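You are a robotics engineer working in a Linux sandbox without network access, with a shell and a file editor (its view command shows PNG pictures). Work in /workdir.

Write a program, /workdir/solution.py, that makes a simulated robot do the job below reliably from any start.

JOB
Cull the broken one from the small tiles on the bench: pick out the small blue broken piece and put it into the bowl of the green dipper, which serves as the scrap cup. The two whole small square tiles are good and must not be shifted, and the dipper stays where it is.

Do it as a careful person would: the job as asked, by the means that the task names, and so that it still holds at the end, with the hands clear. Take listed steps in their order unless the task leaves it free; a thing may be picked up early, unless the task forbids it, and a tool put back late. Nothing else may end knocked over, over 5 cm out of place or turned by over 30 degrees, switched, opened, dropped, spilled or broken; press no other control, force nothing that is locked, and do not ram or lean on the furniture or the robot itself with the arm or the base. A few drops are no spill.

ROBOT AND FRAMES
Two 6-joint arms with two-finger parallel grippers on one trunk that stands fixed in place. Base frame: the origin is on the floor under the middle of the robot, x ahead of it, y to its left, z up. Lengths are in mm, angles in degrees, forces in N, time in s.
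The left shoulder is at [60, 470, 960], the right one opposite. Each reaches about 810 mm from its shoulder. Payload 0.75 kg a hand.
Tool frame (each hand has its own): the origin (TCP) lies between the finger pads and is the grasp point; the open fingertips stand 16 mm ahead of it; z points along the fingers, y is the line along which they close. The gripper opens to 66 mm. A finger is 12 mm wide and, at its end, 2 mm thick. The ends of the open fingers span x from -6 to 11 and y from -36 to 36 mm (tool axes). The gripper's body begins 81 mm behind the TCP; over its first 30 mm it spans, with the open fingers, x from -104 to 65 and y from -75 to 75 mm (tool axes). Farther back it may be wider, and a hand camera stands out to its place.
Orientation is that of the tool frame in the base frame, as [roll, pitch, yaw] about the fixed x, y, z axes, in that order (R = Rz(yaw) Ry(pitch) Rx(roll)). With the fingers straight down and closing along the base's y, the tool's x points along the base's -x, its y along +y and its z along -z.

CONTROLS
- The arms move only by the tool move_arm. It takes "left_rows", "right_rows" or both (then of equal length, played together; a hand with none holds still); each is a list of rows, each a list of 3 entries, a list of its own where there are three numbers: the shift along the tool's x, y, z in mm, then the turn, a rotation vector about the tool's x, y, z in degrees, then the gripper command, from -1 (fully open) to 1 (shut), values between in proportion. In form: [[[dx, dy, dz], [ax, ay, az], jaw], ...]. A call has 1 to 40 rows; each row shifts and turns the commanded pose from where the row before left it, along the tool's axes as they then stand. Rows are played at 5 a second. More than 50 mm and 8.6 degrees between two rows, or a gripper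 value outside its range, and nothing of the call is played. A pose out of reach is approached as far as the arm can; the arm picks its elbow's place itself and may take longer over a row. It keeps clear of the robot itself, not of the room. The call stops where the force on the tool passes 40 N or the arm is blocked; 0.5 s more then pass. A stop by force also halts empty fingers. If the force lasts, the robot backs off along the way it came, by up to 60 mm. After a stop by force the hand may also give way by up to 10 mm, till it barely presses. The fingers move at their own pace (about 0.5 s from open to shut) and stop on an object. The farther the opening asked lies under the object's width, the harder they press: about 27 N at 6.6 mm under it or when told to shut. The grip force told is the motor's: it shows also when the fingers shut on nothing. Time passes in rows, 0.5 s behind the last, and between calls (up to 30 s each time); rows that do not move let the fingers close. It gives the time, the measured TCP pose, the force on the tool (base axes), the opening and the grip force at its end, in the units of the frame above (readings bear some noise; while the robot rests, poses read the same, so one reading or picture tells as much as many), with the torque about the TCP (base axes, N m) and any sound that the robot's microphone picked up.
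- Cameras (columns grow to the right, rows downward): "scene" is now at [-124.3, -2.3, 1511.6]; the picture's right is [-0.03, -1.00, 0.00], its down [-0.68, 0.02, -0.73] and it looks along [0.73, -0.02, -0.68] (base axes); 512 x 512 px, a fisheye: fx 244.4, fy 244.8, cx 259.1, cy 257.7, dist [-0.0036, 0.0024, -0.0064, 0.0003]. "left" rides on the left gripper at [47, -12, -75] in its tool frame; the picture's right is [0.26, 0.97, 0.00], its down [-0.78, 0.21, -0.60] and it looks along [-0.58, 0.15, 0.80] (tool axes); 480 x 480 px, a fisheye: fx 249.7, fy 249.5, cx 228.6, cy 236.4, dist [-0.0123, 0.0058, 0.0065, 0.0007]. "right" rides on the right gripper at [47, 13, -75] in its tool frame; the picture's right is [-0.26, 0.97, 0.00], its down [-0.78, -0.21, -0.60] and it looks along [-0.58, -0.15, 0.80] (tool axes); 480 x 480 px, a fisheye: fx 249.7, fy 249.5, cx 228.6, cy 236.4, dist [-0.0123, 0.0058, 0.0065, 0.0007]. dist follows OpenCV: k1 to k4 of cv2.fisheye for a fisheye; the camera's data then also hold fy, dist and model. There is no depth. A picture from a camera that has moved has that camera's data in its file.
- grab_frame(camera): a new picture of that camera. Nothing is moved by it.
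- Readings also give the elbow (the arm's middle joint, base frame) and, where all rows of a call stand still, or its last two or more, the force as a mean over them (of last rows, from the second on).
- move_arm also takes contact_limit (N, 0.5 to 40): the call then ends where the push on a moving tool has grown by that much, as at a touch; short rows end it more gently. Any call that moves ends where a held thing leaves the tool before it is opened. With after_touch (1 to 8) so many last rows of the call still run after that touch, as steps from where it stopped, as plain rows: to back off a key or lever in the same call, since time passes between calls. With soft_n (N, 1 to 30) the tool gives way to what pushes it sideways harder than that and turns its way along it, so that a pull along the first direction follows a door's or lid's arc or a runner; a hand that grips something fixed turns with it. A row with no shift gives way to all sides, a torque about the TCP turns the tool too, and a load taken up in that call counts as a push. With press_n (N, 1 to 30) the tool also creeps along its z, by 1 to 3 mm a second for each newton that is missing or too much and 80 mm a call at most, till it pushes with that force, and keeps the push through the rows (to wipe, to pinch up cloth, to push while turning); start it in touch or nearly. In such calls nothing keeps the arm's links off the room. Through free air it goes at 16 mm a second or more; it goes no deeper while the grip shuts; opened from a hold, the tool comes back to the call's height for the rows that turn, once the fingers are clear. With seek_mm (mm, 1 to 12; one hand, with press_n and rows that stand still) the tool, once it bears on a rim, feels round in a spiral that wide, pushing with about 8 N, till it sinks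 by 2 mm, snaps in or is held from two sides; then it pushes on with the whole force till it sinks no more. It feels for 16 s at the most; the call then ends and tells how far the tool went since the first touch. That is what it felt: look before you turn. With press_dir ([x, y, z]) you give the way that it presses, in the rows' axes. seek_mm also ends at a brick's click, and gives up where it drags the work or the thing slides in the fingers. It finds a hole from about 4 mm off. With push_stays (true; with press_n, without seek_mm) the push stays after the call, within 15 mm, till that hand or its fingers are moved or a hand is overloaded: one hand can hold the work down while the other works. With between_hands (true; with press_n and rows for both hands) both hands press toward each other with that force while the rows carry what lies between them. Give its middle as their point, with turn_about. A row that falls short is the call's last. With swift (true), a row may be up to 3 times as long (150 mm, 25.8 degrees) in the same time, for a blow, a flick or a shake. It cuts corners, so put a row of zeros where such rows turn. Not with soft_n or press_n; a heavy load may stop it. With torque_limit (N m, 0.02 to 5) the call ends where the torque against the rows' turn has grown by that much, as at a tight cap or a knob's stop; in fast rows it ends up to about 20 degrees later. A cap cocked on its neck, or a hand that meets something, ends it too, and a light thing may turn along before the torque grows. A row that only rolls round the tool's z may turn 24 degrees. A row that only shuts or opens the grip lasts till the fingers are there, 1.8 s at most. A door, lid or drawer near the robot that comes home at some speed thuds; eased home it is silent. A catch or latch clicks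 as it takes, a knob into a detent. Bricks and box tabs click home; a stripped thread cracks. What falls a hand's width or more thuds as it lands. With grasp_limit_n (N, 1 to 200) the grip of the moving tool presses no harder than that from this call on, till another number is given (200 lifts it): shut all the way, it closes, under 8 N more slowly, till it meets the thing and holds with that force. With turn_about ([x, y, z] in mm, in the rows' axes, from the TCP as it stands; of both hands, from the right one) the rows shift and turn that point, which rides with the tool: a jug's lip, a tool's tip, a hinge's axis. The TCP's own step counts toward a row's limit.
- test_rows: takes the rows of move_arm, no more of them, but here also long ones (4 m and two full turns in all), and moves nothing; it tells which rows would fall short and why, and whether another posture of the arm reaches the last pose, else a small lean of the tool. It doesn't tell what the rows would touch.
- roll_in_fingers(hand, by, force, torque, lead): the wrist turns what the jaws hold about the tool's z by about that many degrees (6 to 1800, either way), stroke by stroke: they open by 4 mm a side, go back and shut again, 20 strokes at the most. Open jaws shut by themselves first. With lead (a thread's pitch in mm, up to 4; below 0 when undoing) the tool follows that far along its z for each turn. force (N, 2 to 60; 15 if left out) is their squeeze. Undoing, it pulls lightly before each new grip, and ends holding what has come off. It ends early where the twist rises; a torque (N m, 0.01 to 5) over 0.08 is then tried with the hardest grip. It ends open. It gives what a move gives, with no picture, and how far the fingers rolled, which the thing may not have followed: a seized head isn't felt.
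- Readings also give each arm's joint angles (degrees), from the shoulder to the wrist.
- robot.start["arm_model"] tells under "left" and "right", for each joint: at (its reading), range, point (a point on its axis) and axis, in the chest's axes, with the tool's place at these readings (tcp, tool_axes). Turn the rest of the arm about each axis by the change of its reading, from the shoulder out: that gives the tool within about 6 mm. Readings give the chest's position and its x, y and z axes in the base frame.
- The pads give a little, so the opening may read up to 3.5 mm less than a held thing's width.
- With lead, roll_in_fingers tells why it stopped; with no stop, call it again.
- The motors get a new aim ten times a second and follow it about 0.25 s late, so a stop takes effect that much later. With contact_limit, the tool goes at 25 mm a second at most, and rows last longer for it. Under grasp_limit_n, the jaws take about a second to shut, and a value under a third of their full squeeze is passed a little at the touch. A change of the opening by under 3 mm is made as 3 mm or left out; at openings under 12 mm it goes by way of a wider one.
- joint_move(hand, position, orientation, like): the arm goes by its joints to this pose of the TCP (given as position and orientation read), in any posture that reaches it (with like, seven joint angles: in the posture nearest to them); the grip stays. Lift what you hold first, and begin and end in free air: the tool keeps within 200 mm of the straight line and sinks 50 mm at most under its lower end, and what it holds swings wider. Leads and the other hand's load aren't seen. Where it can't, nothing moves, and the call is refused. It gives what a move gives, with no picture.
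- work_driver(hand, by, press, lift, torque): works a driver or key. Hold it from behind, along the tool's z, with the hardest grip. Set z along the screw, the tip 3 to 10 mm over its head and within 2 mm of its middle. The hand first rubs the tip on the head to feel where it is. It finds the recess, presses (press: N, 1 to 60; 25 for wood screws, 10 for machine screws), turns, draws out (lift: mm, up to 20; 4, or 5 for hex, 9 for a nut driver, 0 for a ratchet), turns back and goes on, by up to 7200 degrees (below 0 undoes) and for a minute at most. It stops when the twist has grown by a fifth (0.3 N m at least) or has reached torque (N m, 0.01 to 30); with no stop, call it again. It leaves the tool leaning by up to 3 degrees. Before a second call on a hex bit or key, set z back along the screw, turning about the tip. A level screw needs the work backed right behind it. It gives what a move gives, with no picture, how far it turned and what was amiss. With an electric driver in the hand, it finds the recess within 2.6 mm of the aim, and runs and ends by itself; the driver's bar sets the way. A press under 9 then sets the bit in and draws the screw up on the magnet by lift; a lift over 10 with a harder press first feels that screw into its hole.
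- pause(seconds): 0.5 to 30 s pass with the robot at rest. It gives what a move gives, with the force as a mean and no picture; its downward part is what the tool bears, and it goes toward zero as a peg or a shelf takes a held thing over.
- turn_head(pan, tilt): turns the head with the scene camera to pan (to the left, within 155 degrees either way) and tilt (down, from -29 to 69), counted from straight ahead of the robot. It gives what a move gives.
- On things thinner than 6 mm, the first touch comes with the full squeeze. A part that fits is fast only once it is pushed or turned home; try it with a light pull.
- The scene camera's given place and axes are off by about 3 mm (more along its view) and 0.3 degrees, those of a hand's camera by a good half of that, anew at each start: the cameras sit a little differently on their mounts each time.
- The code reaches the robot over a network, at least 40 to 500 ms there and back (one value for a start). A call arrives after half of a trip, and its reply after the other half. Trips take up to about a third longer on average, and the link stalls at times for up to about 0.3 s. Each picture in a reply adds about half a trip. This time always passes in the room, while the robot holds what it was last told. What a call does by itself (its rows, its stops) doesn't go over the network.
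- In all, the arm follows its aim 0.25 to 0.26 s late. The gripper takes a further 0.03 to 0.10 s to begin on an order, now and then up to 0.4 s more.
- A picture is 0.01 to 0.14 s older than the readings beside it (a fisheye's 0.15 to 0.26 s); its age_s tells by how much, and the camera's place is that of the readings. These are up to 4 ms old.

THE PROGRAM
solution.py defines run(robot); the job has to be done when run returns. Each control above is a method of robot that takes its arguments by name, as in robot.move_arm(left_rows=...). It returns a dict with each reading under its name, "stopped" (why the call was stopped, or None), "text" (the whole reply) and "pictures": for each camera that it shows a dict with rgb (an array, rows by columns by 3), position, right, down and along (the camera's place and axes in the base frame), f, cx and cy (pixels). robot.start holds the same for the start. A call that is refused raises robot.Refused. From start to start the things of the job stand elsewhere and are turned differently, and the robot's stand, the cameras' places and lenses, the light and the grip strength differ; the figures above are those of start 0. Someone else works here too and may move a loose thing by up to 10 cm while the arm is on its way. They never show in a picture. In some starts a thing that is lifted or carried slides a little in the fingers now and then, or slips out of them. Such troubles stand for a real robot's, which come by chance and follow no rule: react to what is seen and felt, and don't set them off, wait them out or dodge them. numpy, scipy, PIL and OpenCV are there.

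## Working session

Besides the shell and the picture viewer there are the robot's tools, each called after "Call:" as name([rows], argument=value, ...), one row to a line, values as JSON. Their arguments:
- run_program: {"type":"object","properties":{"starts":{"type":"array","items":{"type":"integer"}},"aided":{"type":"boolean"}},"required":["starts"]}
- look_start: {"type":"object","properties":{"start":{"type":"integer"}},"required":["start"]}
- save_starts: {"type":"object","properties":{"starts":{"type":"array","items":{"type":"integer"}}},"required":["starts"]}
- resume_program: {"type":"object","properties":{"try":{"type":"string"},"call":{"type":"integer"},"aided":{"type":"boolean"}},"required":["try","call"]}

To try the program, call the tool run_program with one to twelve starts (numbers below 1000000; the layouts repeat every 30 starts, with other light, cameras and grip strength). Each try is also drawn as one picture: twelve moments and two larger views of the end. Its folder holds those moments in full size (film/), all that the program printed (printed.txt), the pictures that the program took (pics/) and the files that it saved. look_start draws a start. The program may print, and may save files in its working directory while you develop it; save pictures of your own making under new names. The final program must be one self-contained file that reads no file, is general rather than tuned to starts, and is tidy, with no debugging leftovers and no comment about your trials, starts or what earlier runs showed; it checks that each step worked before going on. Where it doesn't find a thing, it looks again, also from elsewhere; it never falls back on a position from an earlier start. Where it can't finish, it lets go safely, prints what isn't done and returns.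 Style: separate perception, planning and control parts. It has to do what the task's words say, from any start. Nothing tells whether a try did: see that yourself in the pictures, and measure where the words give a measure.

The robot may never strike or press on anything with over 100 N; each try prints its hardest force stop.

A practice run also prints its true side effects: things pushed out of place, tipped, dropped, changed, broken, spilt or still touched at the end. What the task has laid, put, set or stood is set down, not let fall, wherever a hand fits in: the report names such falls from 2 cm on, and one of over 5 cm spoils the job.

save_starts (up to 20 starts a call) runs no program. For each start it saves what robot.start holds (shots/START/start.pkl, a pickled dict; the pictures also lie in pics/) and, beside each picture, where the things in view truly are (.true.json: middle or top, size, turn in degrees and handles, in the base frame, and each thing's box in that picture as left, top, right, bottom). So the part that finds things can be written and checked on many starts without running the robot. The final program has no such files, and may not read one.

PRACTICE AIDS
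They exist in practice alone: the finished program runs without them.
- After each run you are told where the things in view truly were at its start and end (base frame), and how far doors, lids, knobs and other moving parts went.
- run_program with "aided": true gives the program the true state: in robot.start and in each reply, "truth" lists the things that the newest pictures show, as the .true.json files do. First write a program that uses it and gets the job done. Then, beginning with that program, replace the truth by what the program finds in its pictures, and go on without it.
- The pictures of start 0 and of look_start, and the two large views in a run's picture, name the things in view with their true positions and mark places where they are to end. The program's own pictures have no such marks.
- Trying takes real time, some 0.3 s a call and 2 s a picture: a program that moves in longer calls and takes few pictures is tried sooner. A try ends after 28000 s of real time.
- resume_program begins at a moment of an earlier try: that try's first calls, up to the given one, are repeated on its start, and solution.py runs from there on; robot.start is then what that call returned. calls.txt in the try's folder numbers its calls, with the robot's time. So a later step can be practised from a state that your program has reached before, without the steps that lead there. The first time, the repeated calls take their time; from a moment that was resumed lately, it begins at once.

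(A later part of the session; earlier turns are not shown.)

```bash
cd /workdir; cat > summ.py <<'E'
import json,glob,pickle,sys
for s in range(30):
    try: d=pickle.load(open(f'shots/{s}/start.pkl','rb'))
    except: continue
    th={}
    for f in glob.glob(f'shots/{s}/pics/*.true.json'):
        for t in json.load(open(f))['things']: th[t['name']]=t
    print(s,'L',d['left_position'],'R',d['right_position'],d['head pan, tilt'],d['chest position'], d['pictures']['scene']['position'])
    for n,t in sorted(th.items()): print('    ',n,t['centre'],t['size'],t['yaw'],t['tilt'],t['foot_top_z'])
E
python3 summ.py
```

```text
0 L [265.2, 117.9, 1102.5] R [271.8, -101.8, 1102.1] [-1.6, 43.2] [0.0, 0.1, 960.1] [-124.3   -2.3 1511.6]
     broken tile piece [503.0, -133.0, 891.0] [65.0, 46.0, 18.0] -90.0 0 [882.0, 900.0]
     green dipper [552.0, 17.0, 871.0] [191.0, 92.0, 66.0] -95.0 21 [804.0, 938.0]
     ladle [481.0, 381.0, 973.0] [189.0, 122.0, 233.0] 99.0 1 [855.0, 1091.0]
     small diamond tile [500.0, -130.0, 874.0] [100.0, 100.0, 16.0] -90.0 0 [866.0, 882.0]
     small flower tile [500.0, -130.0, 858.0] [100.0, 100.0, 16.0] -90.0 0 [850.0, 866.0]
     stirring stick [610.0, -197.0, 1006.0] [250.0, 26.0, 17.0] -115.0 0 [998.0, 1015.0]
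1 L [272.5, 99.9, 1124.3] R [273.8, -95.1, 1102.0] [-8.1, 24.7] [-0.1, -0.2, 960.1] [-115.7  -13.  1540.1]
     broken tile piece [503.0, -133.0, 891.0] [65.0, 46.0, 18.0] -90.0 0 [882.0, 900.0]
     green dipper [498.0, 71.0, 871.0] [191.0, 92.0, 66.0] -113.0 21 [804.0, 938.0]
     ladle [481.0, 381.0, 973.0] [189.0, 122.0, 233.0] 99.0 1 [855.0, 1091.0]
     small diamond tile [500.0, -130.0, 874.0] [100.0, 100.0, 16.0] -90.0 0 [866.0, 882.0]
     small flower tile [500.0, -130.0, 858.0] [100.0, 100.0, 16.0] -90.0 0 [850.0, 866.0]
     stirring stick [610.0, -197.0, 1006.0] [250.0, 26.0, 17.0] -115.0 0 [998.0, 1015.0]
2 L [267.2, 113.6, 1102.5] R [296.2, -194.2, 1148.5] [29.8, 50.4] [-0.0, -0.2, 960.0] [-140.6   38.  1501.5]
     broken tile piece [553.0, -132.0, 891.0] [65.0, 46.0, 18.0] -90.0 0 [882.0, 900.0]
     green dipper [547.0, 103.0, 871.0] [191.0, 92.0, 66.0] 81.0 21 [804.0, 938.0]
     ladle [531.0, 382.0, 973.0] [189.0, 122.0, 233.0] 99.0 1 [855.0, 1091.0]
     small diamond tile [550.0, -130.0, 874.0] [100.0, 100.0, 16.0] -90.0 0 [866.0, 882.0]
     small flower tile [550.0, -130.0, 858.0] [100.0, 100.0, 16.0] -90.0 0 [850.0, 866.0]
     stirring stick [660.0, -196.0, 1006.0] [250.0, 26.0, 17.0] -115.0 0 [998.0, 1015.0]
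3 L [274.6, 94.5, 1101.4] R [295.7, -195.8, 1103.2] [19.4, 53.7] [0.0, 0.0, 960.1] [-137.7   24.4 1497.2]
     broken tile piece [553.0, -133.0, 891.0] [65.0, 46.0, 18.0] -90.0 0 [882.0, 900.0]
     green dipper [568.0, 57.0, 871.0] [191.0, 92.0, 66.0] 34.0 21 [804.0, 938.0]
     ladle [531.0, 381.0, 973.0] [189.0, 122.0, 233.0] 99.0 1 [855.0, 1091.0]
     small diamond tile [550.0, -130.0, 874.0] [100.0, 100.0, 16.0] -90.0 0 [866.0, 882.0]
     small flower tile [550.0, -130.0, 858.0] [100.0, 100.0, 16.0] -90.0 0 [850.0, 866.0]
     stirring stick [660.0, -197.0, 1006.0] [250.0, 26.0, 17.0] -115.0 0 [998.0, 1015.0]
4 L [273.2, 95.9, 1101.3] R [298.2, -191.4, 1103.5] [9.4, 34.4] [-0.1, 0.2, 960.1] [-119.8   14.4 1524.7]
     broken tile piece [453.0, -133.0, 891.0] [65.0, 46.0, 18.0] -90.0 0 [882.0, 900.0]
     green dipper [444.0, 93.0, 871.0] [191.0, 92.0, 66.0] 68.0 21 [804.0, 938.0]
     grey rag [649.0, -264.0, 1017.0] [123.0, 81.0, 38.0] -120.0 0 [998.0, 1036.0]
     ladle [431.0, 382.0, 973.0] [189.0, 122.0, 233.0] 99.0 1 [855.0, 1091.0]
     round wooden lid [700.0, -170.0, 986.0] [339.0, 339.0, 24.0] -90.0 0 [974.0, 998.0]
     rusty corner iron [708.0, -45.0, 1016.0] [50.0, 43.0, 37.0] -78.0 0 [998.0, 1035.0]
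     small diamond tile [450.0, -130.0, 874.0] [100.0, 100.0, 16.0] -90.0 0 [866.0, 882.0]
     small flower tile [450.0, -130.0, 858.0] [100.0, 100.0, 16.0] -90.0 0 [850.0, 866.0]
     stirring stick [560.0, -197.0, 1006.0] [250.0, 26.0, 17.0] -115.0 0 [998.0, 1015.0]
     wooden lath [485.0, -490.0, 858.0] [200.0, 20.0, 16.0] -102.0 0 [850.0, 866.0]
5 L [275.6, 91.7, 1102.2] R [263.8, -120.9, 1102.6] [0.4, 53.2] [-0.0, -0.1, 959.9] [-1.3310e+02  6.0000e-01  1.4979e+03]
     broken tile piece [503.0, -133.0, 891.0] [65.0, 46.0, 18.0] -90.0 0 [882.0, 900.0]
     green dipper [469.0, 44.0, 862.0] [191.0, 92.0, 66.0] 172.0 39 [772.0, 952.0]
     ladle [481.0, 381.0, 973.0] [189.0, 122.0, 233.0] 99.0 1 [855.0, 1091.0]
     small diamond tile [500.0, -130.0, 874.0] [100.0, 100.0, 16.0] -90.0 0 [866.0, 882.0]
     small flower tile [500.0, -130.0, 858.0] [100.0, 100.0, 16.0] -90.0 0 [850.0, 866.0]
     stirring stick [610.0, -197.0, 1006.0] [250.0, 26.0, 17.0] -115.0 0 [998.0, 1015.0]
6 L [277.0, 87.6, 1101.8] R [265.3, -117.3, 1138.6] [-0.4, 60.4] [0.2, -0.1, 959.9] [-1.4080e+02 -5.0000e-01  1.4891e+03]
     broken tile piece [453.0, -133.0, 891.0] [65.0, 46.0, 18.0] -90.0 0 [882.0, 900.0]
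     green dipper [483.0, 43.0, 871.0] [191.0, 92.0, 66.0] -107.0 21 [804.0, 938.0]
     grey rag [649.0, -264.0, 1017.0] [123.0, 81.0, 38.0] -120.0 0 [998.0, 1036.0]
     ladle [431.0, 382.0, 973.0] [189.0, 122.0, 233.0] 99.0 1 [855.0, 1091.0]
     small diamond tile [450.0, -130.0, 874.0] [100.0, 100.0, 16.0] -90.0 0 [866.0, 882.0]
     small flower tile [450.0, -130.0, 858.0] [100.0, 100.0, 16.0] -90.0 0 [850.0, 866.0]
     stirring stick [560.0, -197.0, 1006.0] [250.0, 26.0, 17.0] -115.0 0 [998.0, 1015.0]
7 L [280.4, 77.0, 1101.3] R [340.8, -243.2, 1103.3] [22.4, 27.3] [-0.1, 0.1, 960.2] [-122.4   34.9 1535.9]
     broken tile piece [453.0, -182.0, 891.0] [65.0, 46.0, 18.0] -90.0 0 [882.0, 900.0]
     green dipper [457.0, 3.0, 871.0] [191.0, 92.0, 66.0] -125.0 21 [804.0, 938.0]
     grey rag [649.0, -313.0, 1017.0] [123.0, 81.0, 38.0] -120.0 0 [998.0, 1036.0]
     ladle [431.0, 332.0, 973.0] [189.0, 122.0, 233.0] 99.0 1 [855.0, 1091.0]
     round wooden lid [700.0, -220.0, 986.0] [339.0, 339.0, 24.0] -90.0 0 [974.0, 998.0]
     rusty corner iron [708.0, -95.0, 1016.0] [50.0, 43.0, 37.0] -78.0 0 [998.0, 1035.0]
     slurry basin [483.0, 397.0, 959.0] [421.0, 418.0, 218.0] -90.0 0 [850.0, 1068.0]
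     small diamond tile [450.0, -180.0, 874.0] [100.0, 100.0, 16.0] -90.0 0 [866.0, 882.0]
     small flower tile [450.0, -180.0, 858.0] [100.0, 100.0, 16.0] -90.0 0 [850.0, 866.0]
     stirring stick [560.0, -246.0, 1006.0] [250.0, 26.0, 17.0] -115.0 0 [998.0, 1015.0]
     upturned steel tray [738.0, -135.0, 912.0] [656.0, 328.0, 124.0] -90.0 0 [850.0, 974.0]
     wooden lath [485.0, -540.0, 858.0] [200.0, 20.0, 16.0] -102.0 0 [850.0, 866.0]
8 L [275.5, 92.1, 1101.4] R [260.4, -127.4, 1142.0] [23.1, 57.6] [0.0, -0.1, 960.1] [-143.2   27.2 1492.4]
     broken tile piece [453.0, -183.0, 891.0] [65.0, 46.0, 18.0] -90.0 0 [882.0, 900.0]
     green dipper [481.0, 24.0, 871.0] [191.0, 92.0, 66.0] -62.0 21 [804.0, 938.0]
     grey rag [649.0, -314.0, 1017.0] [123.0, 81.0, 38.0] -120.0 0 [998.0, 1036.0]
     ladle [431.0, 332.0, 973.0] [189.0, 122.0, 233.0] 99.0 1 [855.0, 1091.0]
     slurry basin [483.0, 397.0, 959.0] [421.0, 418.0, 218.0] -90.0 0 [850.0, 1068.0]
     small diamond tile [450.0, -180.0, 874.0] [100.0, 100.0, 16.0] -90.0 0 [866.0, 882.0]
     small flower tile [450.0, -180.0, 858.0] [100.0, 100.0, 16.0] -90.0 0 [850.0, 866.0]
     stirring stick [560.0, -247.0, 1006.0] [250.0, 26.0, 17.0] -115.0 0 [998.0, 1015.0]
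9 L [275.8, 91.3, 1101.9] R [299.0, -190.3, 1132.9] [24.1, 65.3] [0.1, 0.0, 959.9] [-151.9   24.6 1483.7]
     broken tile piece [503.0, -132.0, 891.0] [65.0, 46.0, 18.0] -90.0 0 [882.0, 900.0]
     green dipper [494.0, 101.0, 871.0] [191.0, 92.0, 66.0] 63.0 21 [804.0, 938.0]
     grey rag [699.0, -263.0, 1017.0] [123.0, 81.0, 38.0] -120.0 0 [998.0, 1036.0]
     ladle [481.0, 382.0, 973.0] [189.0, 122.0, 233.0] 99.0 1 [855.0, 1091.0]
     small diamond tile [500.0, -130.0, 874.0] [100.0, 100.0, 16.0] -90.0 0 [866.0, 882.0]
     small flower tile [500.0, -130.0, 858.0] [100.0, 100.0, 16.0] -90.0 0 [850.0, 866.0]
     stirring stick [610.0, -196.0, 1006.0] [250.0, 26.0, 17.0] -115.0 0 [998.0, 1015.0]
10 L [277.2, 86.4, 1101.8] R [266.5, -114.2, 1102.3] [14.0, 25.0] [0.0, 0.1, 960.2] [-117.6   22.2 1539.6]
     broken tile piece [503.0, -132.0, 891.0] [65.0, 46.0, 18.0] -90.0 0 [882.0, 900.0]
     green dipper [518.0, 57.0, 871.0] [191.0, 92.0, 66.0] -52.0 21 [804.0, 938.0]
     ladle [481.0, 382.0, 973.0] [189.0, 122.0, 233.0] 99.0 1 [855.0, 1091.0]
     small diamond tile [500.0, -130.0, 874.0] [100.0, 100.0, 16.0] -90.0 0 [866.0, 882.0]
     small flower tile [500.0, -130.0, 858.0] [100.0, 100.0, 16.0] -90.0 0 [850.0, 866.0]
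     stirring stick [610.0, -196.0, 1006.0] [250.0, 26.0, 17.0] -115.0 0 [998.0, 1015.0]
11 L [286.4, 46.6, 1100.6] R [294.3, -197.4, 1103.2] [-20.1, 50.8] [0.1, 0.2, 960.1] [-135.4  -26.2 1501. ]
     broken tile piece [453.0, -183.0, 891.0] [65.0, 46.0, 18.0] -90.0 0 [882.0, 900.0]
     green dipper [483.0, 26.0, 871.0] [191.0, 92.0, 66.0] 95.0 21 [804.0, 938.0]
     grey rag [649.0, -314.0, 1017.0] [123.0, 81.0, 38.0] -120.0 0 [998.0, 1036.0]
     ladle [431.0, 332.0, 973.0] [189.0, 122.0, 233.0] 99.0 1 [855.0, 1091.0]
     round wooden lid [700.0, -220.0, 986.0] [339.0, 339.0, 24.0] -90.0 0 [974.0, 998.0]
     rusty corner iron [708.0, -95.0, 1016.0] [50.0, 43.0, 37.0] -78.0 0 [998.0, 1035.0]
     slurry basin [483.0, 397.0, 959.0] [421.0, 418.0, 218.0] -90.0 0 [850.0, 1068.0]
     small diamond tile [450.0, -180.0, 874.0] [100.0, 100.0, 16.0] -90.0 0 [866.0, 882.0]
     small flower tile [450.0, -180.0, 858.0] [100.0, 100.0, 16.0] -90.0 0 [850.0, 866.0]
     stirring stick [560.0, -247.0, 1006.0] [250.0, 26.0, 17.0] -115.0 0 [998.0, 1015.0]
12 L [280.4, 75.0, 1101.7] R [260.8, -126.6, 1125.9] [8.2, 46.6] [0.0, 0.1, 960.0] [-127.9   11.5 1506.7]
     broken tile piece [503.0, -133.0, 891.0] [65.0, 46.0, 18.0] -90.0 0 [882.0, 900.0]
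     green dipper [498.0, 90.0, 871.0] [191.0, 92.0, 66.0] 116.0 21 [804.0, 938.0]
     ladle [481.0, 381.0, 973.0] [189.0, 122.0, 233.0] 99.0 1 [855.0, 1091.0]
     small diamond tile [500.0, -130.0, 874.0] [100.0, 100.0, 16.0] -90.0 0 [866.0, 882.0]
     small flower tile [500.0, -130.0, 858.0] [100.0, 100.0, 16.0] -90.0 0 [850.0, 866.0]
     stirring stick [610.0, -197.0, 1006.0] [250.0, 26.0, 17.0] -115.0 0 [998.0, 1015.0]
13 L [273.4, 98.2, 1129.9] R [293.1, -198.9, 1103.4] [-16.2, 45.7] [-0.1, -0.0, 959.9] [-129.4  -22.5 1508. ]
     broken tile piece [503.0, -183.0, 891.0] [65.0, 46.0, 18.0] -90.0 0 [882.0, 900.0]
     green dipper [501.0, 10.0, 871.0] [191.0, 92.0, 66.0] -136.0 21 [804.0, 938.0]
     grey rag [699.0, -314.0, 1017.0] [123.0, 81.0, 38.0] -120.0 0 [998.0, 1036.0]
     ladle [481.0, 331.0, 973.0] [189.0, 122.0, 233.0] 99.0 1 [855.0, 1091.0]
     slurry basin [533.0, 397.0, 959.0] [421.0, 418.0, 218.0] -90.0 0 [850.0, 1068.0]
     small diamond tile [500.0, -180.0, 874.0] [100.0, 100.0, 16.0] -90.0 0 [866.0, 882.0]
     small flower tile [500.0, -180.0, 858.0] [100.0, 100.0, 16.0] -90.0 0 [850.0, 866.0]
     stirring stick [610.0, -247.0, 1006.0] [250.0, 26.0, 17.0] -115.0 0 [998.0, 1015.0]
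14 L [271.9, 101.2, 1101.7] R [300.5, -186.9, 1102.3] [-21.9, 40.0] [0.0, 0.0, 959.9] [-128.1  -31.7 1516.3]
     broken tile piece [503.0, -182.0, 891.0] [65.0, 46.0, 18.0] -90.0 0 [882.0, 900.0]
     green dipper [520.0, 14.0, 871.0] [191.0, 92.0, 66.0] -45.0 21 [804.0, 938.0]
     grey rag [699.0, -313.0, 1017.0] [123.0, 81.0, 38.0] -120.0 0 [998.0, 1036.0]
     ladle [481.0, 332.0, 973.0] [189.0, 122.0, 233.0] 99.0 1 [855.0, 1091.0]
     slurry basin [533.0, 397.0, 959.0] [421.0, 418.0, 218.0] -90.0 0 [850.0, 1068.0]
     small diamond tile [500.0, -180.0, 874.0] [100.0, 100.0, 16.0] -90.0 0 [866.0, 882.0]
     small flower tile [500.0, -180.0, 858.0] [100.0, 100.0, 16.0] -90.0 0 [850.0, 866.0]
     stirring stick [610.0, -246.0, 1006.0] [250.0, 26.0, 17.0] -115.0 0 [998.0, 1015.0]
15 L [279.8, 77.0, 1101.1] R [330.3, -256.1, 1102.8] [2.9, 50.1] [-0.2, 0.2, 960.0] [-130.2    3.9 1502. ]
     broken tile piece [503.0, -182.0, 891.0] [65.0, 46.0, 18.0] -90.0 0 [882.0, 900.0]
     green dipper [482.0, 43.0, 871.0] [191.0, 92.0, 66.0] 76.0 21 [804.0, 938.0]
     grey rag [699.0, -313.0, 1017.0] [123.0, 81.0, 38.0] -120.0 0 [998.0, 1036.0]
     ladle [481.0, 332.0, 973.0] [189.0, 122.0, 233.0] 99.0 1 [855.0, 1091.0]
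     round wooden lid [750.0, -220.0, 986.0] [339.0, 339.0, 24.0] -90.0 0 [974.0, 998.0]
     slurry basin [533.0, 397.0, 959.0] [421.0, 418.0, 218.0] -90.0 0 [850.0, 1068.0]
     small diamond tile [500.0, -180.0, 874.0] [100.0, 100.0, 16.0] -90.0 0 [866.0, 882.0]
     small flower tile [500.0, -180.0, 858.0] [100.0, 100.0, 16.0] -90.0 0 [850.0, 866.0]
     stirring stick [610.0, -246.0, 1006.0] [250.0, 26.0, 17.0] -115.0 0 [998.0, 1015.0]
     wooden lath [535.0, -540.0, 858.0] [200.0, 20.0, 16.0] -102.0 0 [850.0, 866.0]
16 L [310.2, 171.7, 1102.8] R [272.8, -97.9, 1101.3] [7.5, 26.5] [-0.0, -0.1, 959.9] [-116.1   12.1 1537.2]
     broken tile piece [503.0, -133.0, 891.0] [65.0, 46.0, 18.0] -90.0 0 [882.0, 900.0]
     green dipper [546.0, 73.0, 871.0] [191.0, 92.0, 66.0] -100.0 21 [804.0, 938.0]
     ladle [481.0, 381.0, 973.0] [189.0, 122.0, 233.0] 99.0 1 [855.0, 1091.0]
     slurry basin [533.0, 447.0, 959.0] [421.0, 418.0, 218.0] -90.0 0 [850.0, 1068.0]
     small diamond tile [500.0, -130.0, 874.0] [100.0, 100.0, 16.0] -90.0 0 [866.0, 882.0]
     small flower tile [500.0, -130.0, 858.0] [100.0, 100.0, 16.0] -90.0 0 [850.0, 866.0]
     stirring stick [610.0, -197.0, 1006.0] [250.0, 26.0, 17.0] -115.0 0 [998.0, 1015.0]
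17 L [272.7, 99.5, 1102.4] R [259.1, -130.8, 1102.9] [26.0, 62.4] [0.1, 0.0, 960.0] [-149.6   28.1 1486.8]
     broken tile piece [503.0, -133.0, 891.0] [65.0, 46.0, 18.0] -90.0 0 [882.0, 900.0]
     green dipper [520.0, 106.0, 871.0] [191.0, 92.0, 66.0] 105.0 21 [804.0, 938.0]
     ladle [481.0, 381.0, 973.0] [189.0, 122.0, 233.0] 99.0 1 [855.0, 1091.0]
     small diamond tile [500.0, -130.0, 874.0] [100.0, 100.0, 16.0] -90.0 0 [866.0, 882.0]
     small flower tile [500.0, -130.0, 858.0] [100.0, 100.0, 16.0] -90.0 0 [850.0, 866.0]
     stirring stick [610.0, -197.0, 1006.0] [250.0, 26.0, 17.0] -115.0 0 [998.0, 1015.0]
18 L [271.3, 103.6, 1103.0] R [313.4, -164.7, 1102.5] [-10.1, 30.7] [0.0, -0.0, 960.1] [-118.2  -15.8 1530.6]
     broken tile piece [503.0, -132.0, 891.0] [65.0, 46.0, 18.0] -90.0 0 [882.0, 900.0]
     green dipper [485.0, 55.0, 871.0] [191.0, 92.0, 66.0] 110.0 21 [804.0, 938.0]
     grey rag [699.0, -263.0, 1017.0] [123.0, 81.0, 38.0] -120.0 0 [998.0, 1036.0]
     ladle [481.0, 382.0, 973.0] [189.0, 122.0, 233.0] 99.0 1 [855.0, 1091.0]
     small diamond tile [500.0, -130.0, 874.0] [100.0, 100.0, 16.0] -90.0 0 [866.0, 882.0]
     small flower tile [500.0, -130.0, 858.0] [100.0, 100.0, 16.0] -90.0 0 [850.0, 866.0]
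     stirring stick [610.0, -196.0, 1006.0] [250.0, 26.0, 17.0] -115.0 0 [998.0, 1015.0]
19 L [271.2, 101.1, 1101.9] R [268.9, -109.0, 1102.8] [-10.9, 68.4] [-0.0, -0.0, 959.9] [-151.7  -10.6 1480.5]
     broken tile piece [453.0, -133.0, 891.0] [65.0, 46.0, 18.0] -90.0 0 [882.0, 900.0]
     green dipper [469.0, 82.0, 871.0] [191.0, 92.0, 66.0] -65.0 21 [804.0, 938.0]
     grey rag [649.0, -264.0, 1017.0] [123.0, 81.0, 38.0] -120.0 0 [998.0, 1036.0]
     ladle [431.0, 382.0, 973.0] [189.0, 122.0, 233.0] 99.0 1 [855.0, 1091.0]
     round wooden lid [700.0, -170.0, 986.0] [339.0, 339.0, 24.0] -90.0 0 [974.0, 998.0]
     slurry basin [483.0, 447.0, 959.0] [421.0, 418.0, 218.0] -90.0 0 [850.0, 1068.0]
     small diamond tile [450.0, -130.0, 874.0] [100.0, 100.0, 16.0] -90.0 0 [866.0, 882.0]
     small flower tile [450.0, -130.0, 858.0] [100.0, 100.0, 16.0] -90.0 0 [850.0, 866.0]
     stirring stick [560.0, -197.0, 1006.0] [250.0, 26.0, 17.0] -115.0 0 [998.0, 1015.0]
20 L [271.5, 102.4, 1101.3] R [268.0, -111.4, 1101.9] [-28.0, 49.5] [0.1, -0.1, 959.8] [-138.6  -36.2 1502.7]
     broken tile piece [503.0, -133.0, 891.0] [65.0, 46.0, 18.0] -90.0 0 [882.0, 900.0]
     green dipper [488.0, 25.0, 871.0] [191.0, 92.0, 66.0] -74.0 21 [804.0, 938.0]
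     ladle [481.0, 381.0, 973.0] [189.0, 122.0, 233.0] 99.0 1 [855.0, 1091.0]
     small diamond tile [500.0, -130.0, 874.0] [100.0, 100.0, 16.0] -90.0 0 [866.0, 882.0]
     small flower tile [500.0, -130.0, 858.0] [100.0, 100.0, 16.0] -90.0 0 [850.0, 866.0]
     stirring stick [610.0, -197.0, 1006.0] [250.0, 26.0, 17.0] -115.0 0 [998.0, 1015.0]
21 L [291.2, 22.9, 1081.2] R [298.3, -191.9, 1141.4] [-22.7, 34.4] [-0.1, -0.2, 959.9] [-125.5  -34.1 1524.8]
     broken tile piece [453.0, -182.0, 891.0] [65.0, 46.0, 18.0] -90.0 0 [882.0, 900.0]
     green dipper [428.0, 6.0, 871.0] [191.0, 92.0, 66.0] 84.0 21 [804.0, 938.0]
     grey bottle [724.0, 147.0, 1008.0] [70.0, 70.0, 303.0] -176.0 90 [964.0, 1051.0]
     grey rag [649.0, -313.0, 1017.0] [123.0, 81.0, 38.0] -120.0 0 [998.0, 1036.0]
     ladle [431.0, 332.0, 973.0] [189.0, 122.0, 233.0] 99.0 1 [855.0, 1091.0]
     round wooden lid [700.0, -220.0, 986.0] [339.0, 339.0, 24.0] -90.0 0 [974.0, 998.0]
     rusty corner iron [708.0, -95.0, 1016.0] [50.0, 43.0, 37.0] -78.0 0 [998.0, 1035.0]
     slurry basin [483.0, 397.0, 959.0] [421.0, 418.0, 218.0] -90.0 0 [850.0, 1068.0]
     small diamond tile [450.0, -180.0, 874.0] [100.0, 100.0, 16.0] -90.0 0 [866.0, 882.0]
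     small flower tile [450.0, -180.0, 858.0] [100.0, 100.0, 16.0] -90.0 0 [850.0, 866.0]
     stirring stick [560.0, -246.0, 1006.0] [250.0, 26.0, 17.0] -115.0 0 [998.0, 1015.0]
22 L [279.9, 79.2, 1101.4] R [314.1, -163.7, 1102.0] [22.4, 40.2] [-0.1, 0.0, 960.0] [-128.5   32.3 1516. ]
     broken tile piece [503.0, -132.0, 891.0] [65.0, 46.0, 18.0] -90.0 0 [882.0, 900.0]
     green dipper [519.0, 29.0, 871.0] [191.0, 92.0, 66.0] -44.0 21 [804.0, 938.0]
     grey rag [699.0, -263.0, 1017.0] [123.0, 81.0, 38.0] -120.0 0 [998.0, 1036.0]
     ladle [481.0, 382.0, 973.0] [189.0, 122.0, 233.0] 99.0 1 [855.0, 1091.0]
     small diamond tile [500.0, -130.0, 874.0] [100.0, 100.0, 16.0] -90.0 0 [866.0, 882.0]
     small flower tile [500.0, -130.0, 858.0] [100.0, 100.0, 16.0] -90.0 0 [850.0, 866.0]
     stirring stick [610.0, -196.0, 1006.0] [250.0, 26.0, 17.0] -115.0 0 [998.0, 1015.0]
23 L [260.0, 128.1, 1127.0] R [274.7, -92.3, 1102.0] [-3.4, 60.9] [-0.1, 0.0, 960.0] [-141.5   -3.9 1488.4]
     broken tile piece [553.0, -132.0, 891.0] [65.0, 46.0, 18.0] -90.0 0 [882.0, 900.0]
     green dipper [567.0, 110.0, 871.0] [191.0, 92.0, 66.0] -4.0 21 [804.0, 938.0]
     ladle [531.0, 382.0, 973.0] [189.0, 122.0, 233.0] 99.0 1 [855.0, 1091.0]
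     small diamond tile [550.0, -130.0, 874.0] [100.0, 100.0, 16.0] -90.0 0 [866.0, 882.0]
     small flower tile [550.0, -130.0, 858.0] [100.0, 100.0, 16.0] -90.0 0 [850.0, 866.0]
     stirring stick [660.0, -196.0, 1006.0] [250.0, 26.0, 17.0] -115.0 0 [998.0, 1015.0]
24 L [276.4, 88.6, 1101.9] R [265.2, -116.9, 1102.2] [-19.8, 57.9] [0.1, 0.0, 960.0] [-142.   -23.4 1492.1]
     broken tile piece [503.0, -132.0, 891.0] [65.0, 46.0, 18.0] -90.0 0 [882.0, 900.0]
     green dipper [528.0, 81.0, 871.0] [191.0, 92.0, 66.0] 59.0 21 [804.0, 938.0]
     ladle [481.0, 382.0, 973.0] [189.0, 122.0, 233.0] 99.0 1 [855.0, 1091.0]
     small diamond tile [500.0, -130.0, 874.0] [100.0, 100.0, 16.0] -90.0 0 [866.0, 882.0]
     small flower tile [500.0, -130.0, 858.0] [100.0, 100.0, 16.0] -90.0 0 [850.0, 866.0]
     stirring stick [610.0, -196.0, 1006.0] [250.0, 26.0, 17.0] -115.0 0 [998.0, 1015.0]
25 L [279.5, 78.6, 1102.3] R [264.5, -118.6, 1102.3] [-4.1, 48.5] [-0.1, 0.1, 960.1] [-128.9   -5.6 1504.1]
     broken tile piece [553.0, -132.0, 891.0] [65.0, 46.0, 18.0] -90.0 0 [882.0, 900.0]
     green dipper [531.0, 13.0, 865.0] [191.0, 92.0, 66.0] -177.0 32 [782.0, 948.0]
     ladle [531.0, 382.0, 973.0] [189.0, 122.0, 233.0] 99.0 1 [855.0, 1091.0]
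     small diamond tile [550.0, -130.0, 874.0] [100.0, 100.0, 16.0] -90.0 0 [866.0, 882.0]
     small flower tile [550.0, -130.0, 858.0] [100.0, 100.0, 16.0] -90.0 0 [850.0, 866.0]
     stirring stick [660.0, -196.0, 1006.0] [250.0, 26.0, 17.0] -115.0 0 [998.0, 1015.0]
26 L [271.6, 102.8, 1102.4] R [278.5, -80.3, 1101.3] [14.8, 34.4] [-0.1, -0.2, 960.2] [-121.5   22.6 1524.8]
     broken tile piece [503.0, -132.0, 891.0] [65.0, 46.0, 18.0] -90.0 0 [882.0, 900.0]
     green dipper [483.0, 103.0, 871.0] [191.0, 92.0, 66.0] -90.0 21 [804.0, 938.0]
     ladle [481.0, 382.0, 973.0] [189.0, 122.0, 233.0] 99.0 1 [855.0, 1091.0]
     small diamond tile [500.0, -130.0, 874.0] [100.0, 100.0, 16.0] -90.0 0 [866.0, 882.0]
     small flower tile [500.0, -130.0, 858.0] [100.0, 100.0, 16.0] -90.0 0 [850.0, 866.0]
     stirring stick [610.0, -196.0, 1006.0] [250.0, 26.0, 17.0] -115.0 0 [998.0, 1015.0]
27 L [278.7, 80.5, 1101.3] R [255.0, -139.2, 1144.8] [10.1, 67.2] [0.1, -0.0, 960.1] [-150.    10.2 1481.7]
     broken tile piece [503.0, -183.0, 891.0] [65.0, 46.0, 18.0] -90.0 0 [882.0, 900.0]
     green dipper [510.0, -30.0, 871.0] [191.0, 92.0, 66.0] -79.0 21 [804.0, 938.0]
     ladle [481.0, 331.0, 973.0] [189.0, 122.0, 233.0] 99.0 1 [855.0, 1091.0]
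     slurry basin [533.0, 397.0, 959.0] [421.0, 418.0, 218.0] -90.0 0 [850.0, 1068.0]
     small diamond tile [500.0, -180.0, 874.0] [100.0, 100.0, 16.0] -90.0 0 [866.0, 882.0]
     small flower tile [500.0, -180.0, 858.0] [100.0, 100.0, 16.0] -90.0 0 [850.0, 866.0]
     stirring stick [610.0, -247.0, 1006.0] [250.0, 26.0, 17.0] -115.0 0 [998.0, 1015.0]
28 L [277.2, 86.2, 1124.3] R [269.9, -106.9, 1102.0] [21.1, 47.6] [0.0, 0.0, 959.9] [-133.2   28.5 1505.3]
     broken tile piece [553.0, -133.0, 891.0] [65.0, 46.0, 18.0] -90.0 0 [882.0, 900.0]
     green dipper [555.0, 30.0, 871.0] [191.0, 92.0, 66.0] -132.0 21 [804.0, 938.0]
     ladle [531.0, 381.0, 973.0] [189.0, 122.0, 233.0] 99.0 1 [855.0, 1091.0]
     small diamond tile [550.0, -130.0, 874.0] [100.0, 100.0, 16.0] -90.0 0 [866.0, 882.0]
     small flower tile [550.0, -130.0, 858.0] [100.0, 100.0, 16.0] -90.0 0 [850.0, 866.0]
     stirring stick [660.0, -197.0, 1006.0] [250.0, 26.0, 17.0] -115.0 0 [998.0, 1015.0]
29 L [269.8, 106.7, 1102.1] R [312.2, -167.9, 1102.6] [10.9, 33.2] [-0.0, -0.1, 960.0] [-119.6   16.9 1526.7]
     broken tile piece [453.0, -132.0, 891.0] [65.0, 46.0, 18.0] -90.0 0 [882.0, 900.0]
     green dipper [462.0, 98.0, 871.0] [191.0, 92.0, 66.0] 54.0 21 [804.0, 938.0]
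     grey rag [649.0, -263.0, 1017.0] [123.0, 81.0, 38.0] -120.0 0 [998.0, 1036.0]
     ladle [431.0, 382.0, 973.0] [189.0, 122.0, 233.0] 99.0 1 [855.0, 1091.0]
     round wooden lid [700.0, -170.0, 986.0] [339.0, 339.0, 24.0] -90.0 0 [974.0, 998.0]
     rusty corner iron [708.0, -45.0, 1016.0] [50.0, 43.0, 37.0] -78.0 0 [998.0, 1035.0]
     slurry basin [483.0, 447.0, 959.0] [421.0, 418.0, 218.0] -90.0 0 [850.0, 1068.0]
     small diamond tile [450.0, -130.0, 874.0] [100.0, 100.0, 16.0] -90.0 0 [866.0, 882.0]
     small flower tile [450.0, -130.0, 858.0] [100.0, 100.0, 16.0] -90.0 0 [850.0, 866.0]
     stirring stick [560.0, -196.0, 1006.0] [250.0, 26.0, 17.0] -115.0 0 [998.0, 1015.0]
     wooden lath [485.0, -490.0, 858.0] [200.0, 20.0, 16.0] -102.0 0 [850.0, 866.0]
```

```bash
cd /workdir; cat > mont.py <<'E'
import pickle,numpy as np,cv2,json
from PIL import Image
def crop(s,cam,names,W=320):
    d=pickle.load(open(f'shots/{s}/start.pkl','rb'))
    im=d['pictures'][cam]['rgb']
    th=json.load(open(f'shots/{s}/pics/000_{cam}.true.json'))['things']
    b=[t['box'] for t in th if t['name'] in names and 'box' in t]
    if not b: return np.zeros((W*2//3,W,3),np.uint8)
    b=np.array(b); c=(b[:,:2].min(0)+b[:,2:].max(0))/2
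    h=75 if cam=='scene' else 120
    M=np.array([[W/2/h,0,W/2-c[0]*W/2/h],[0,W/2/h,W/3-c[1]*W/2/h]])
    o=cv2.warpAffine(im,M,(W,W*2//3),flags=cv2.INTER_CUBIC)
    cv2.putText(o,str(s),(5,20),0,.7,(255,255,0),2)
    return o
for cam in ['scene','right']:
    ims=[crop(s,cam,['broken tile piece','green dipper']) for s in range(30)]
    Image.fromarray(np.vstack([np.hstack(ims[i*5:i*5+5]) for i in range(6)])).save(f'm_{cam}.png')
E
python3 mont.py
```

```text
(no output)
```

View /workdir/m_scene.png

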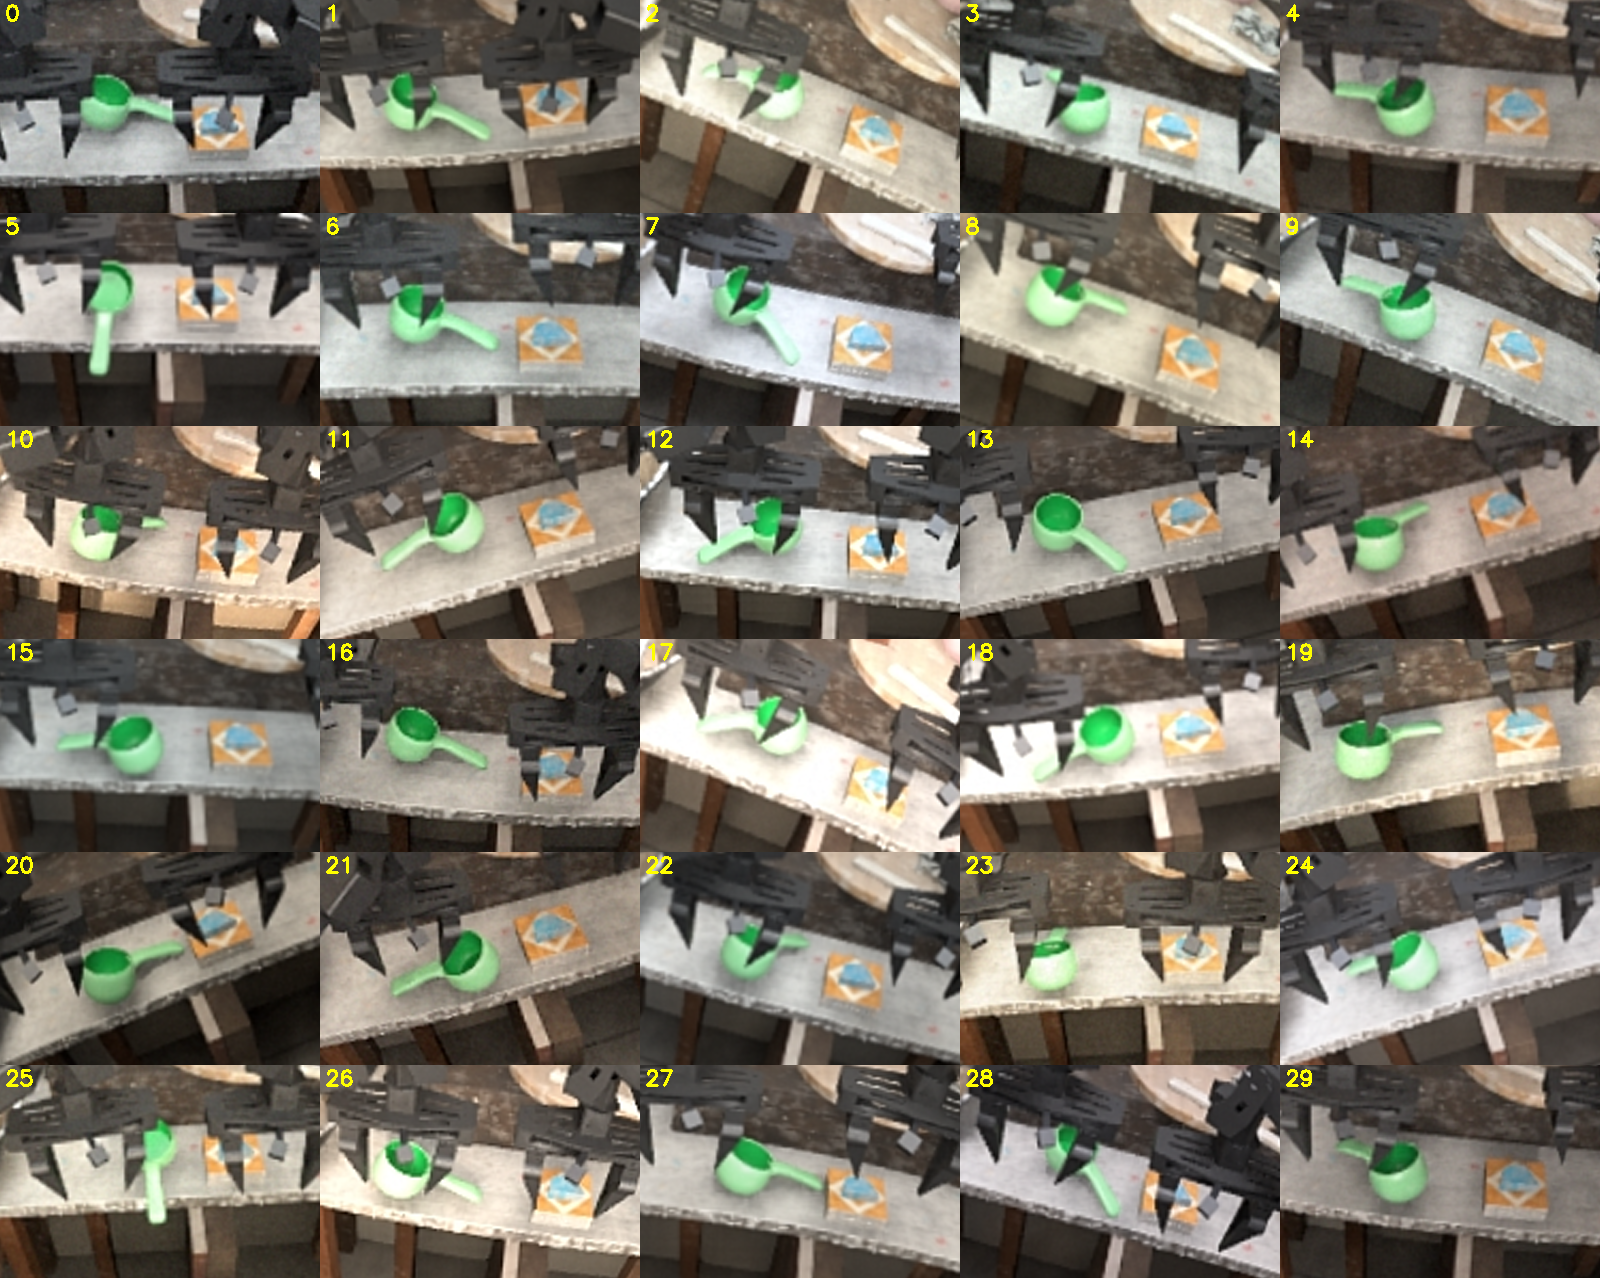

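View /workdir/m_right.png

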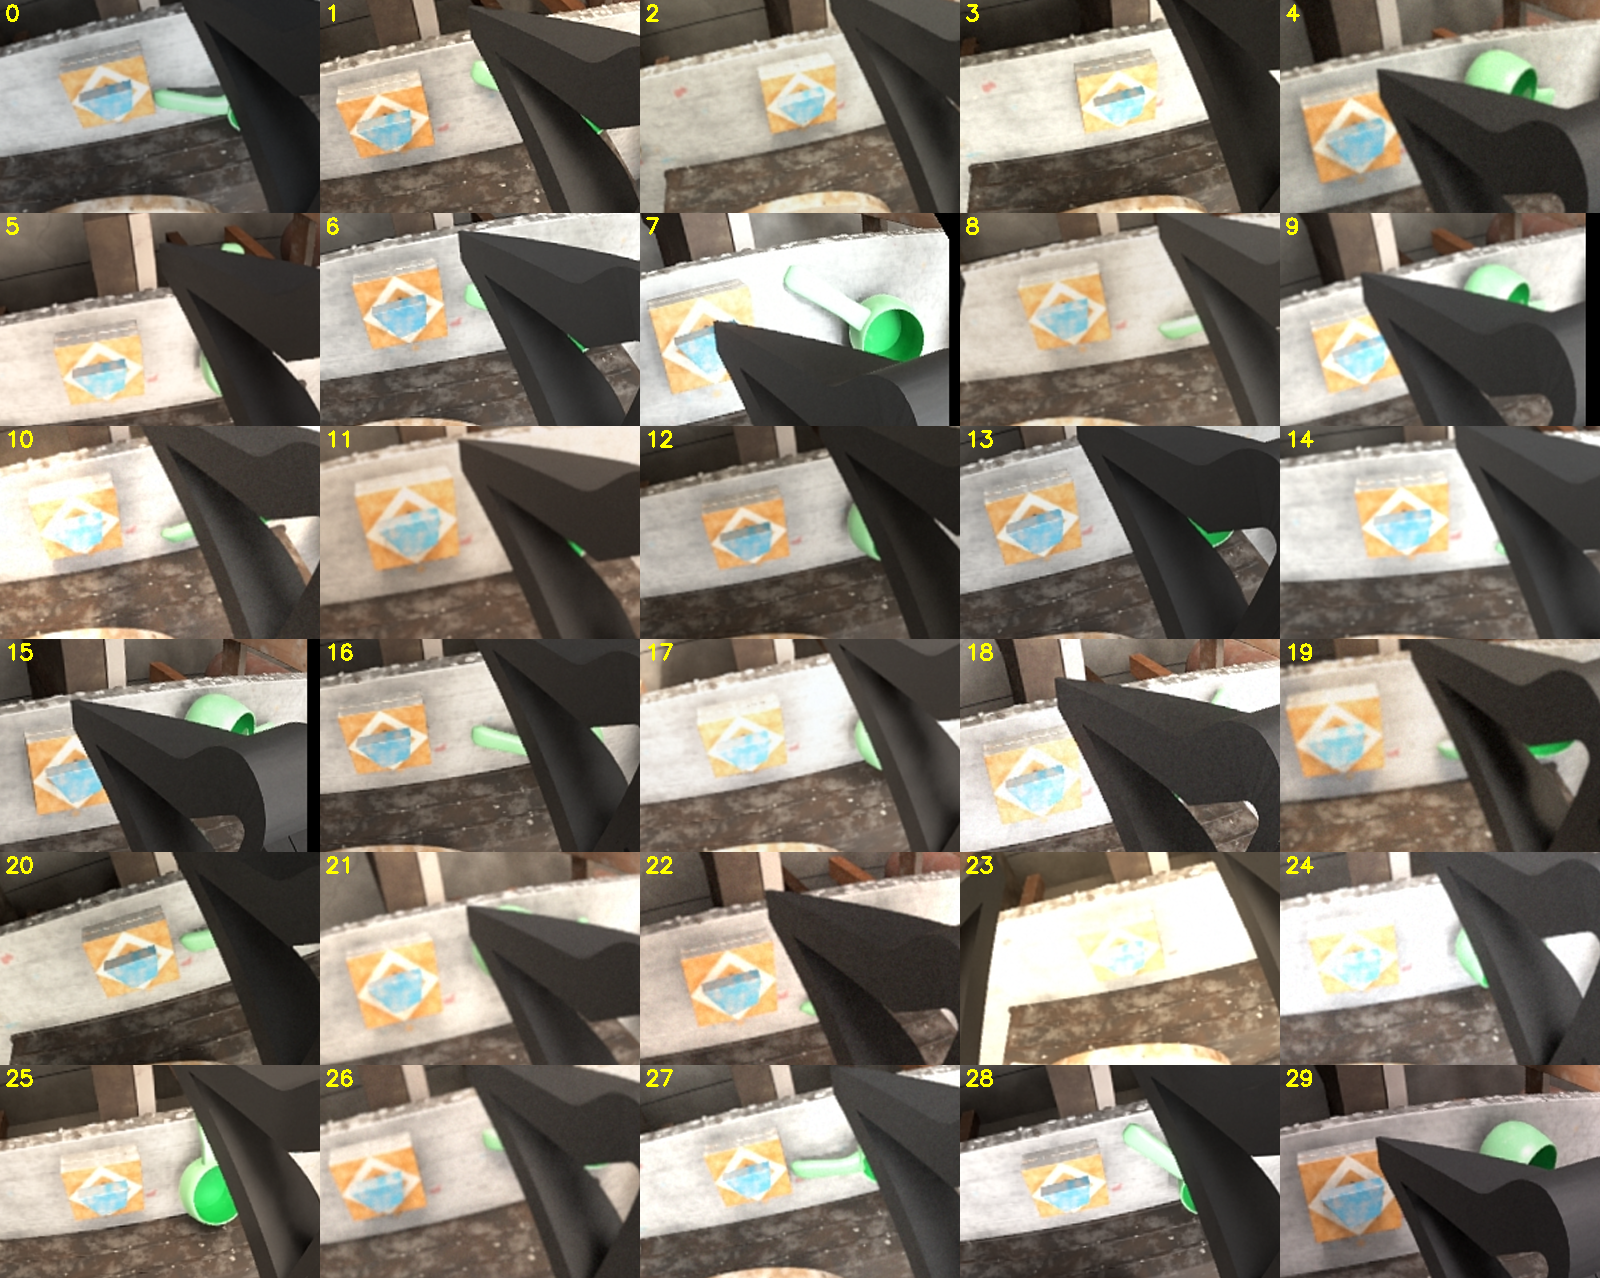

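```bash
cd /workdir; mkdir -p dev; cat > dev/base.py <<'E'
import numpy as np, pickle
from scipy.spatial.transform import Rotation as Rot
def pose(r,h):
    return np.array(r[h+'_position'],float), Rot.from_euler('xyz',r[h+'_orientation'],degrees=True).as_matrix()
def rows_to(p0,R0,p1,R1,jaw,step=40,ang=8):
    rv=Rot.from_matrix(R0.T@R1).as_rotvec()
    n=max(1,int(np.ceil(max(np.linalg.norm(p1-p0)/step,np.degrees(np.linalg.norm(rv))/ang))))
    rows=[];R=R0
    for i in range(n):
        rows.append([(R.T@(p1-p0)/n).tolist(),np.degrees(rv/n).tolist(),jaw]); R=R@Rot.from_rotvec(rv/n).as_matrix()
    return rows
def frame(z,y):
    z=np.array(z,float);z/=np.linalg.norm(z);y=np.array(y,float);y=y-z*(y@z);y/=np.linalg.norm(y)
    return np.column_stack([np.cross(y,z),y,z])
LOG=[]
def log(tag,r):
    LOG.append((tag,r)); pickle.dump(LOG,open('log.pkl','wb')); return r
E
cat dev/base.py > solution.py; cat >> solution.py <<'E'
def run(robot):
    r=robot.start; log('start',r)
    T={t['name']:t for t in r['truth']} if isinstance(r['truth'],list) else r['truth']
    print(r['truth'])
    def go(h,p,R,jaw=-1):
        nonlocal r
        p0,R0=pose(r,h)
        r=log('go',robot.move_arm(**{h+'_rows':rows_to(p0,R0,np.array(p,float),R,jaw)}))
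        p1,R1=pose(r,h)
        print(h,'aim',p,'err',(p1-p).round(1),np.degrees(Rot.from_matrix(R1@R.T).as_rotvec()).round(1),r[h+'_joint angles'],r[h+'_force'],r['stopped'],r['clock'],list(r.get('pictures',{})))
    def grab(c): return log('grab',robot.grab_frame(camera=c))
    D=frame([0,0,-1],[0,1,0])
    go('right',[300,-350,1100],D); print(r['text'])
    go('left',[300,350,1150],D)
    print(log('head',robot.turn_head(pan=0,tilt=45))['text'])
    print(grab('scene')['text'])
    go('right',[450,-133,1000],D); grab('right')
    go('right',[450,-133,1000],D)
    go('right',[450,-133,1000],D)
    go('right',[460,-133,950],D); grab('right')
    go('right',[460,-133,1000],D)
    go('right',[480,-150,990],frame([0,0,-1],[-1,0,0])); grab('right')
    go('right',[490,-140,940],frame([0,0,-1],[-1,0,0])); grab('right'); grab('scene')
    go('left',[400,100,1100],D)
    go('left',[480,60,1000],frame([0.3,-0.2,-1],[0,1,0])); grab('left')
    go('left',[500,60,960],frame([0.3,-0.2,-1],[0,1,0])); grab('left'); grab('right')
    print(robot.test_rows(right_rows=[[[0,0,-50],[0,0,0],-1],[[300,0,0],[0,0,0],-1]]))
E
```

```text
(no output)
```

Call:
run_program(starts=[0], aided=true)

```text
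start 0: the program ran to its end; ended at 23 s after 23 calls; force stops 0; side effects: none; picture: runs/003_start0/film.png
truly, at the start (base frame, mm): broken tile piece middle [503.0, -133.0, 891.0], turned -90.0 degrees; green dipper middle [552.0, 17.0, 871.0], turned -95.0 degrees; small diamond tile middle [500.0, -130.0, 874.0], turned -90.0 degrees; small flower tile middle [500.0, -130.0, 858.0], turned -90.0 degrees; stirring stick middle [610.0, -197.0, 1006.0], turned -115.0 degrees; ladle middle [481.0, 381.0, 973.0], turned 99.0 degrees
truly, at the end (base frame, mm): broken tile piece middle [503.0, -133.0, 891.0], turned -90.0 degrees; green dipper middle [552.0, 17.0, 871.0], turned -95.0 degrees; small diamond tile middle [500.0, -130.0, 874.0], turned -90.0 degrees; small flower tile middle [500.0, -130.0, 858.0], turned -90.0 degrees; stirring stick middle [610.0, -197.0, 1006.0], turned -115.0 degrees; grey rag middle [699.0, -264.0, 1017.0], turned -120.0 degrees; round wooden lid middle [750.0, -170.0, 986.0], turned -90.0 degrees; rusty corner iron middle [758.0, -45.0, 1016.0], turned -78.0 degrees; grey bottle middle [774.0, 197.0, 1008.0], turned -176.0 degrees; upturned steel tray middle [788.0, -85.0, 912.0], turned -90.0 degrees; ladle middle [481.0, 381.0, 973.0], turned 99.0 degrees; wooden lath middle [535.0, -490.0, 858.0], turned -102.0 degrees; slurry basin middle [533.0, 447.0, 959.0], turned -90.0 degrees; pink pot middle [850.0, -227.0, 1073.0], turned -90.0 degrees; diamond sample tile middle [918.0, 122.0, 1049.0], turned -90.0 degrees; flower sample tile middle [936.0, 128.0, 1049.0], turned -90.0 degrees
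: [{'name': 'broken tile piece', 'centre': [503.0, -133.0, 891.0], 'size': [65.0, 46.0, 18.0], 'yaw': -90.0, 'tilt': 0, 'foot_top_z': [882.0, 900.0]}, {'name': 'green dipper', 'centre': [552.0, 17.0, 871.0], 'size': [191.0, 92.0, 66.0], 'yaw': -95.0, 'tilt': 21, 'foot_top_z': [804.0, 938.0]}, {'name': 'small diamond tile', 'centre': [500.0, -130.0, 874.0], 'size': [100.0, 100.0, 16.0], 'yaw': -90.0, 'tilt': 0, 'foot_top_z': [866.0, 882.0]}, {'name': 'small flower tile', 'centre': [500.0, -130.0, 858.0], 'size': [100.0, 100.0, 16.0], 'yaw': -90.0, 'tilt': 0, 'foot_top_z': [850.0, 866.0]}, {'name': 'stirring stick', 'centre': [610.0, -197.0, 1006.0], 'size': [250.0, 26.0, 17.0], 'yaw': -115.0, 'tilt': 0, 'foot_top_z': [998.0, 1015.0]}, {'name': 'grey rag', 'centre': [699.0, -264.0, 1017.0], 'size': [123.0, 81.0, 38.0], 'yaw': -120.0, 'tilt': 0, 'foot_top_z': [998.0, 1036.0]}, {'name': 'round wooden lid', 'centre': [750.0, -170.0, 986.0], 'size': [339.0, 339.0, 24.0], 'yaw': -90.0, 'tilt': 0, 'foot_top_z': [974.0, 998.0]}, {'name': 'rusty corner iron', 'centre': [758.0, -45.0, 1016.0], 'size': [50.0, 43.0, 37.0], 'yaw': -78.0, 'tilt': 0, 'foot_top_z': [998.0, 1035.0]}, {'name': 'grey bottle', 'centre': [774.0, 197.0, 1008.0], 'size': [70.0, 70.0, 303.0], 'yaw': -176.0, 'tilt': 90, 'foot_top_z': [964.0, 1051.0]}, {'name': 'upturned steel tray', 'centre': [788.0, -85.0, 912.0], 'size': [656.0, 328.0, 124.0], 'yaw': -90.0, 'tilt': 0, 'foot_top_z': [850.0, 974.0], 'handles': [[790.0, 235.0, 910.0], [790.0, -405.0, 910.0]]}, {'name': 'ladle', 'centre': [481.0, 381.0, 973.0], 'size': [189.0, 122.0, 233.0], 'yaw': 99.0, 'tilt': 1, 'foot_top_z': [855.0, 1091.0]}, {'name': 'wooden lath', 'centre': [535.0, -490.0, 858.0], 'size': [200.0, 20.0, 16.0], 'yaw': -102.0, 'tilt': 0, 'foot_top_z':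 [850.0, 866.0]}, {'name': 'slurry basin', 'centre': [533.0, 447.0, 959.0], 'size': [421.0, 418.0, 218.0], 'yaw': -90.0, 'tilt': 0, 'foot_top_z': [850.0, 1068.0], 'handles': [[620.0, 621.0, 1032.0], [486.0, 266.0, 1056.0]]}, {'name': 'pink pot', 'centre': [850.0, -227.0, 1073.0], 'size': [110.0, 107.0, 151.0], 'yaw': -90.0, 'tilt': 0, 'foot_top_z': [998.0, 1149.0]}, {'name': 'diamond sample tile', 'centre': [918.0, 122.0, 1049.0], 'size': [150.0, 18.0, 150.0], 'yaw': -90.0, 'tilt': 12, 'foot_top_z': [974.0, 1125.0]}, {'name': 'flower sample tile', 'centre': [936.0, 128.0, 1049.0], 'size': [150.0, 18.0, 150.0], 'yaw': -90.0, 'tilt': 11, 'foot_top_z': [974.0, 1125.0]}], 'pictures': {}}
```

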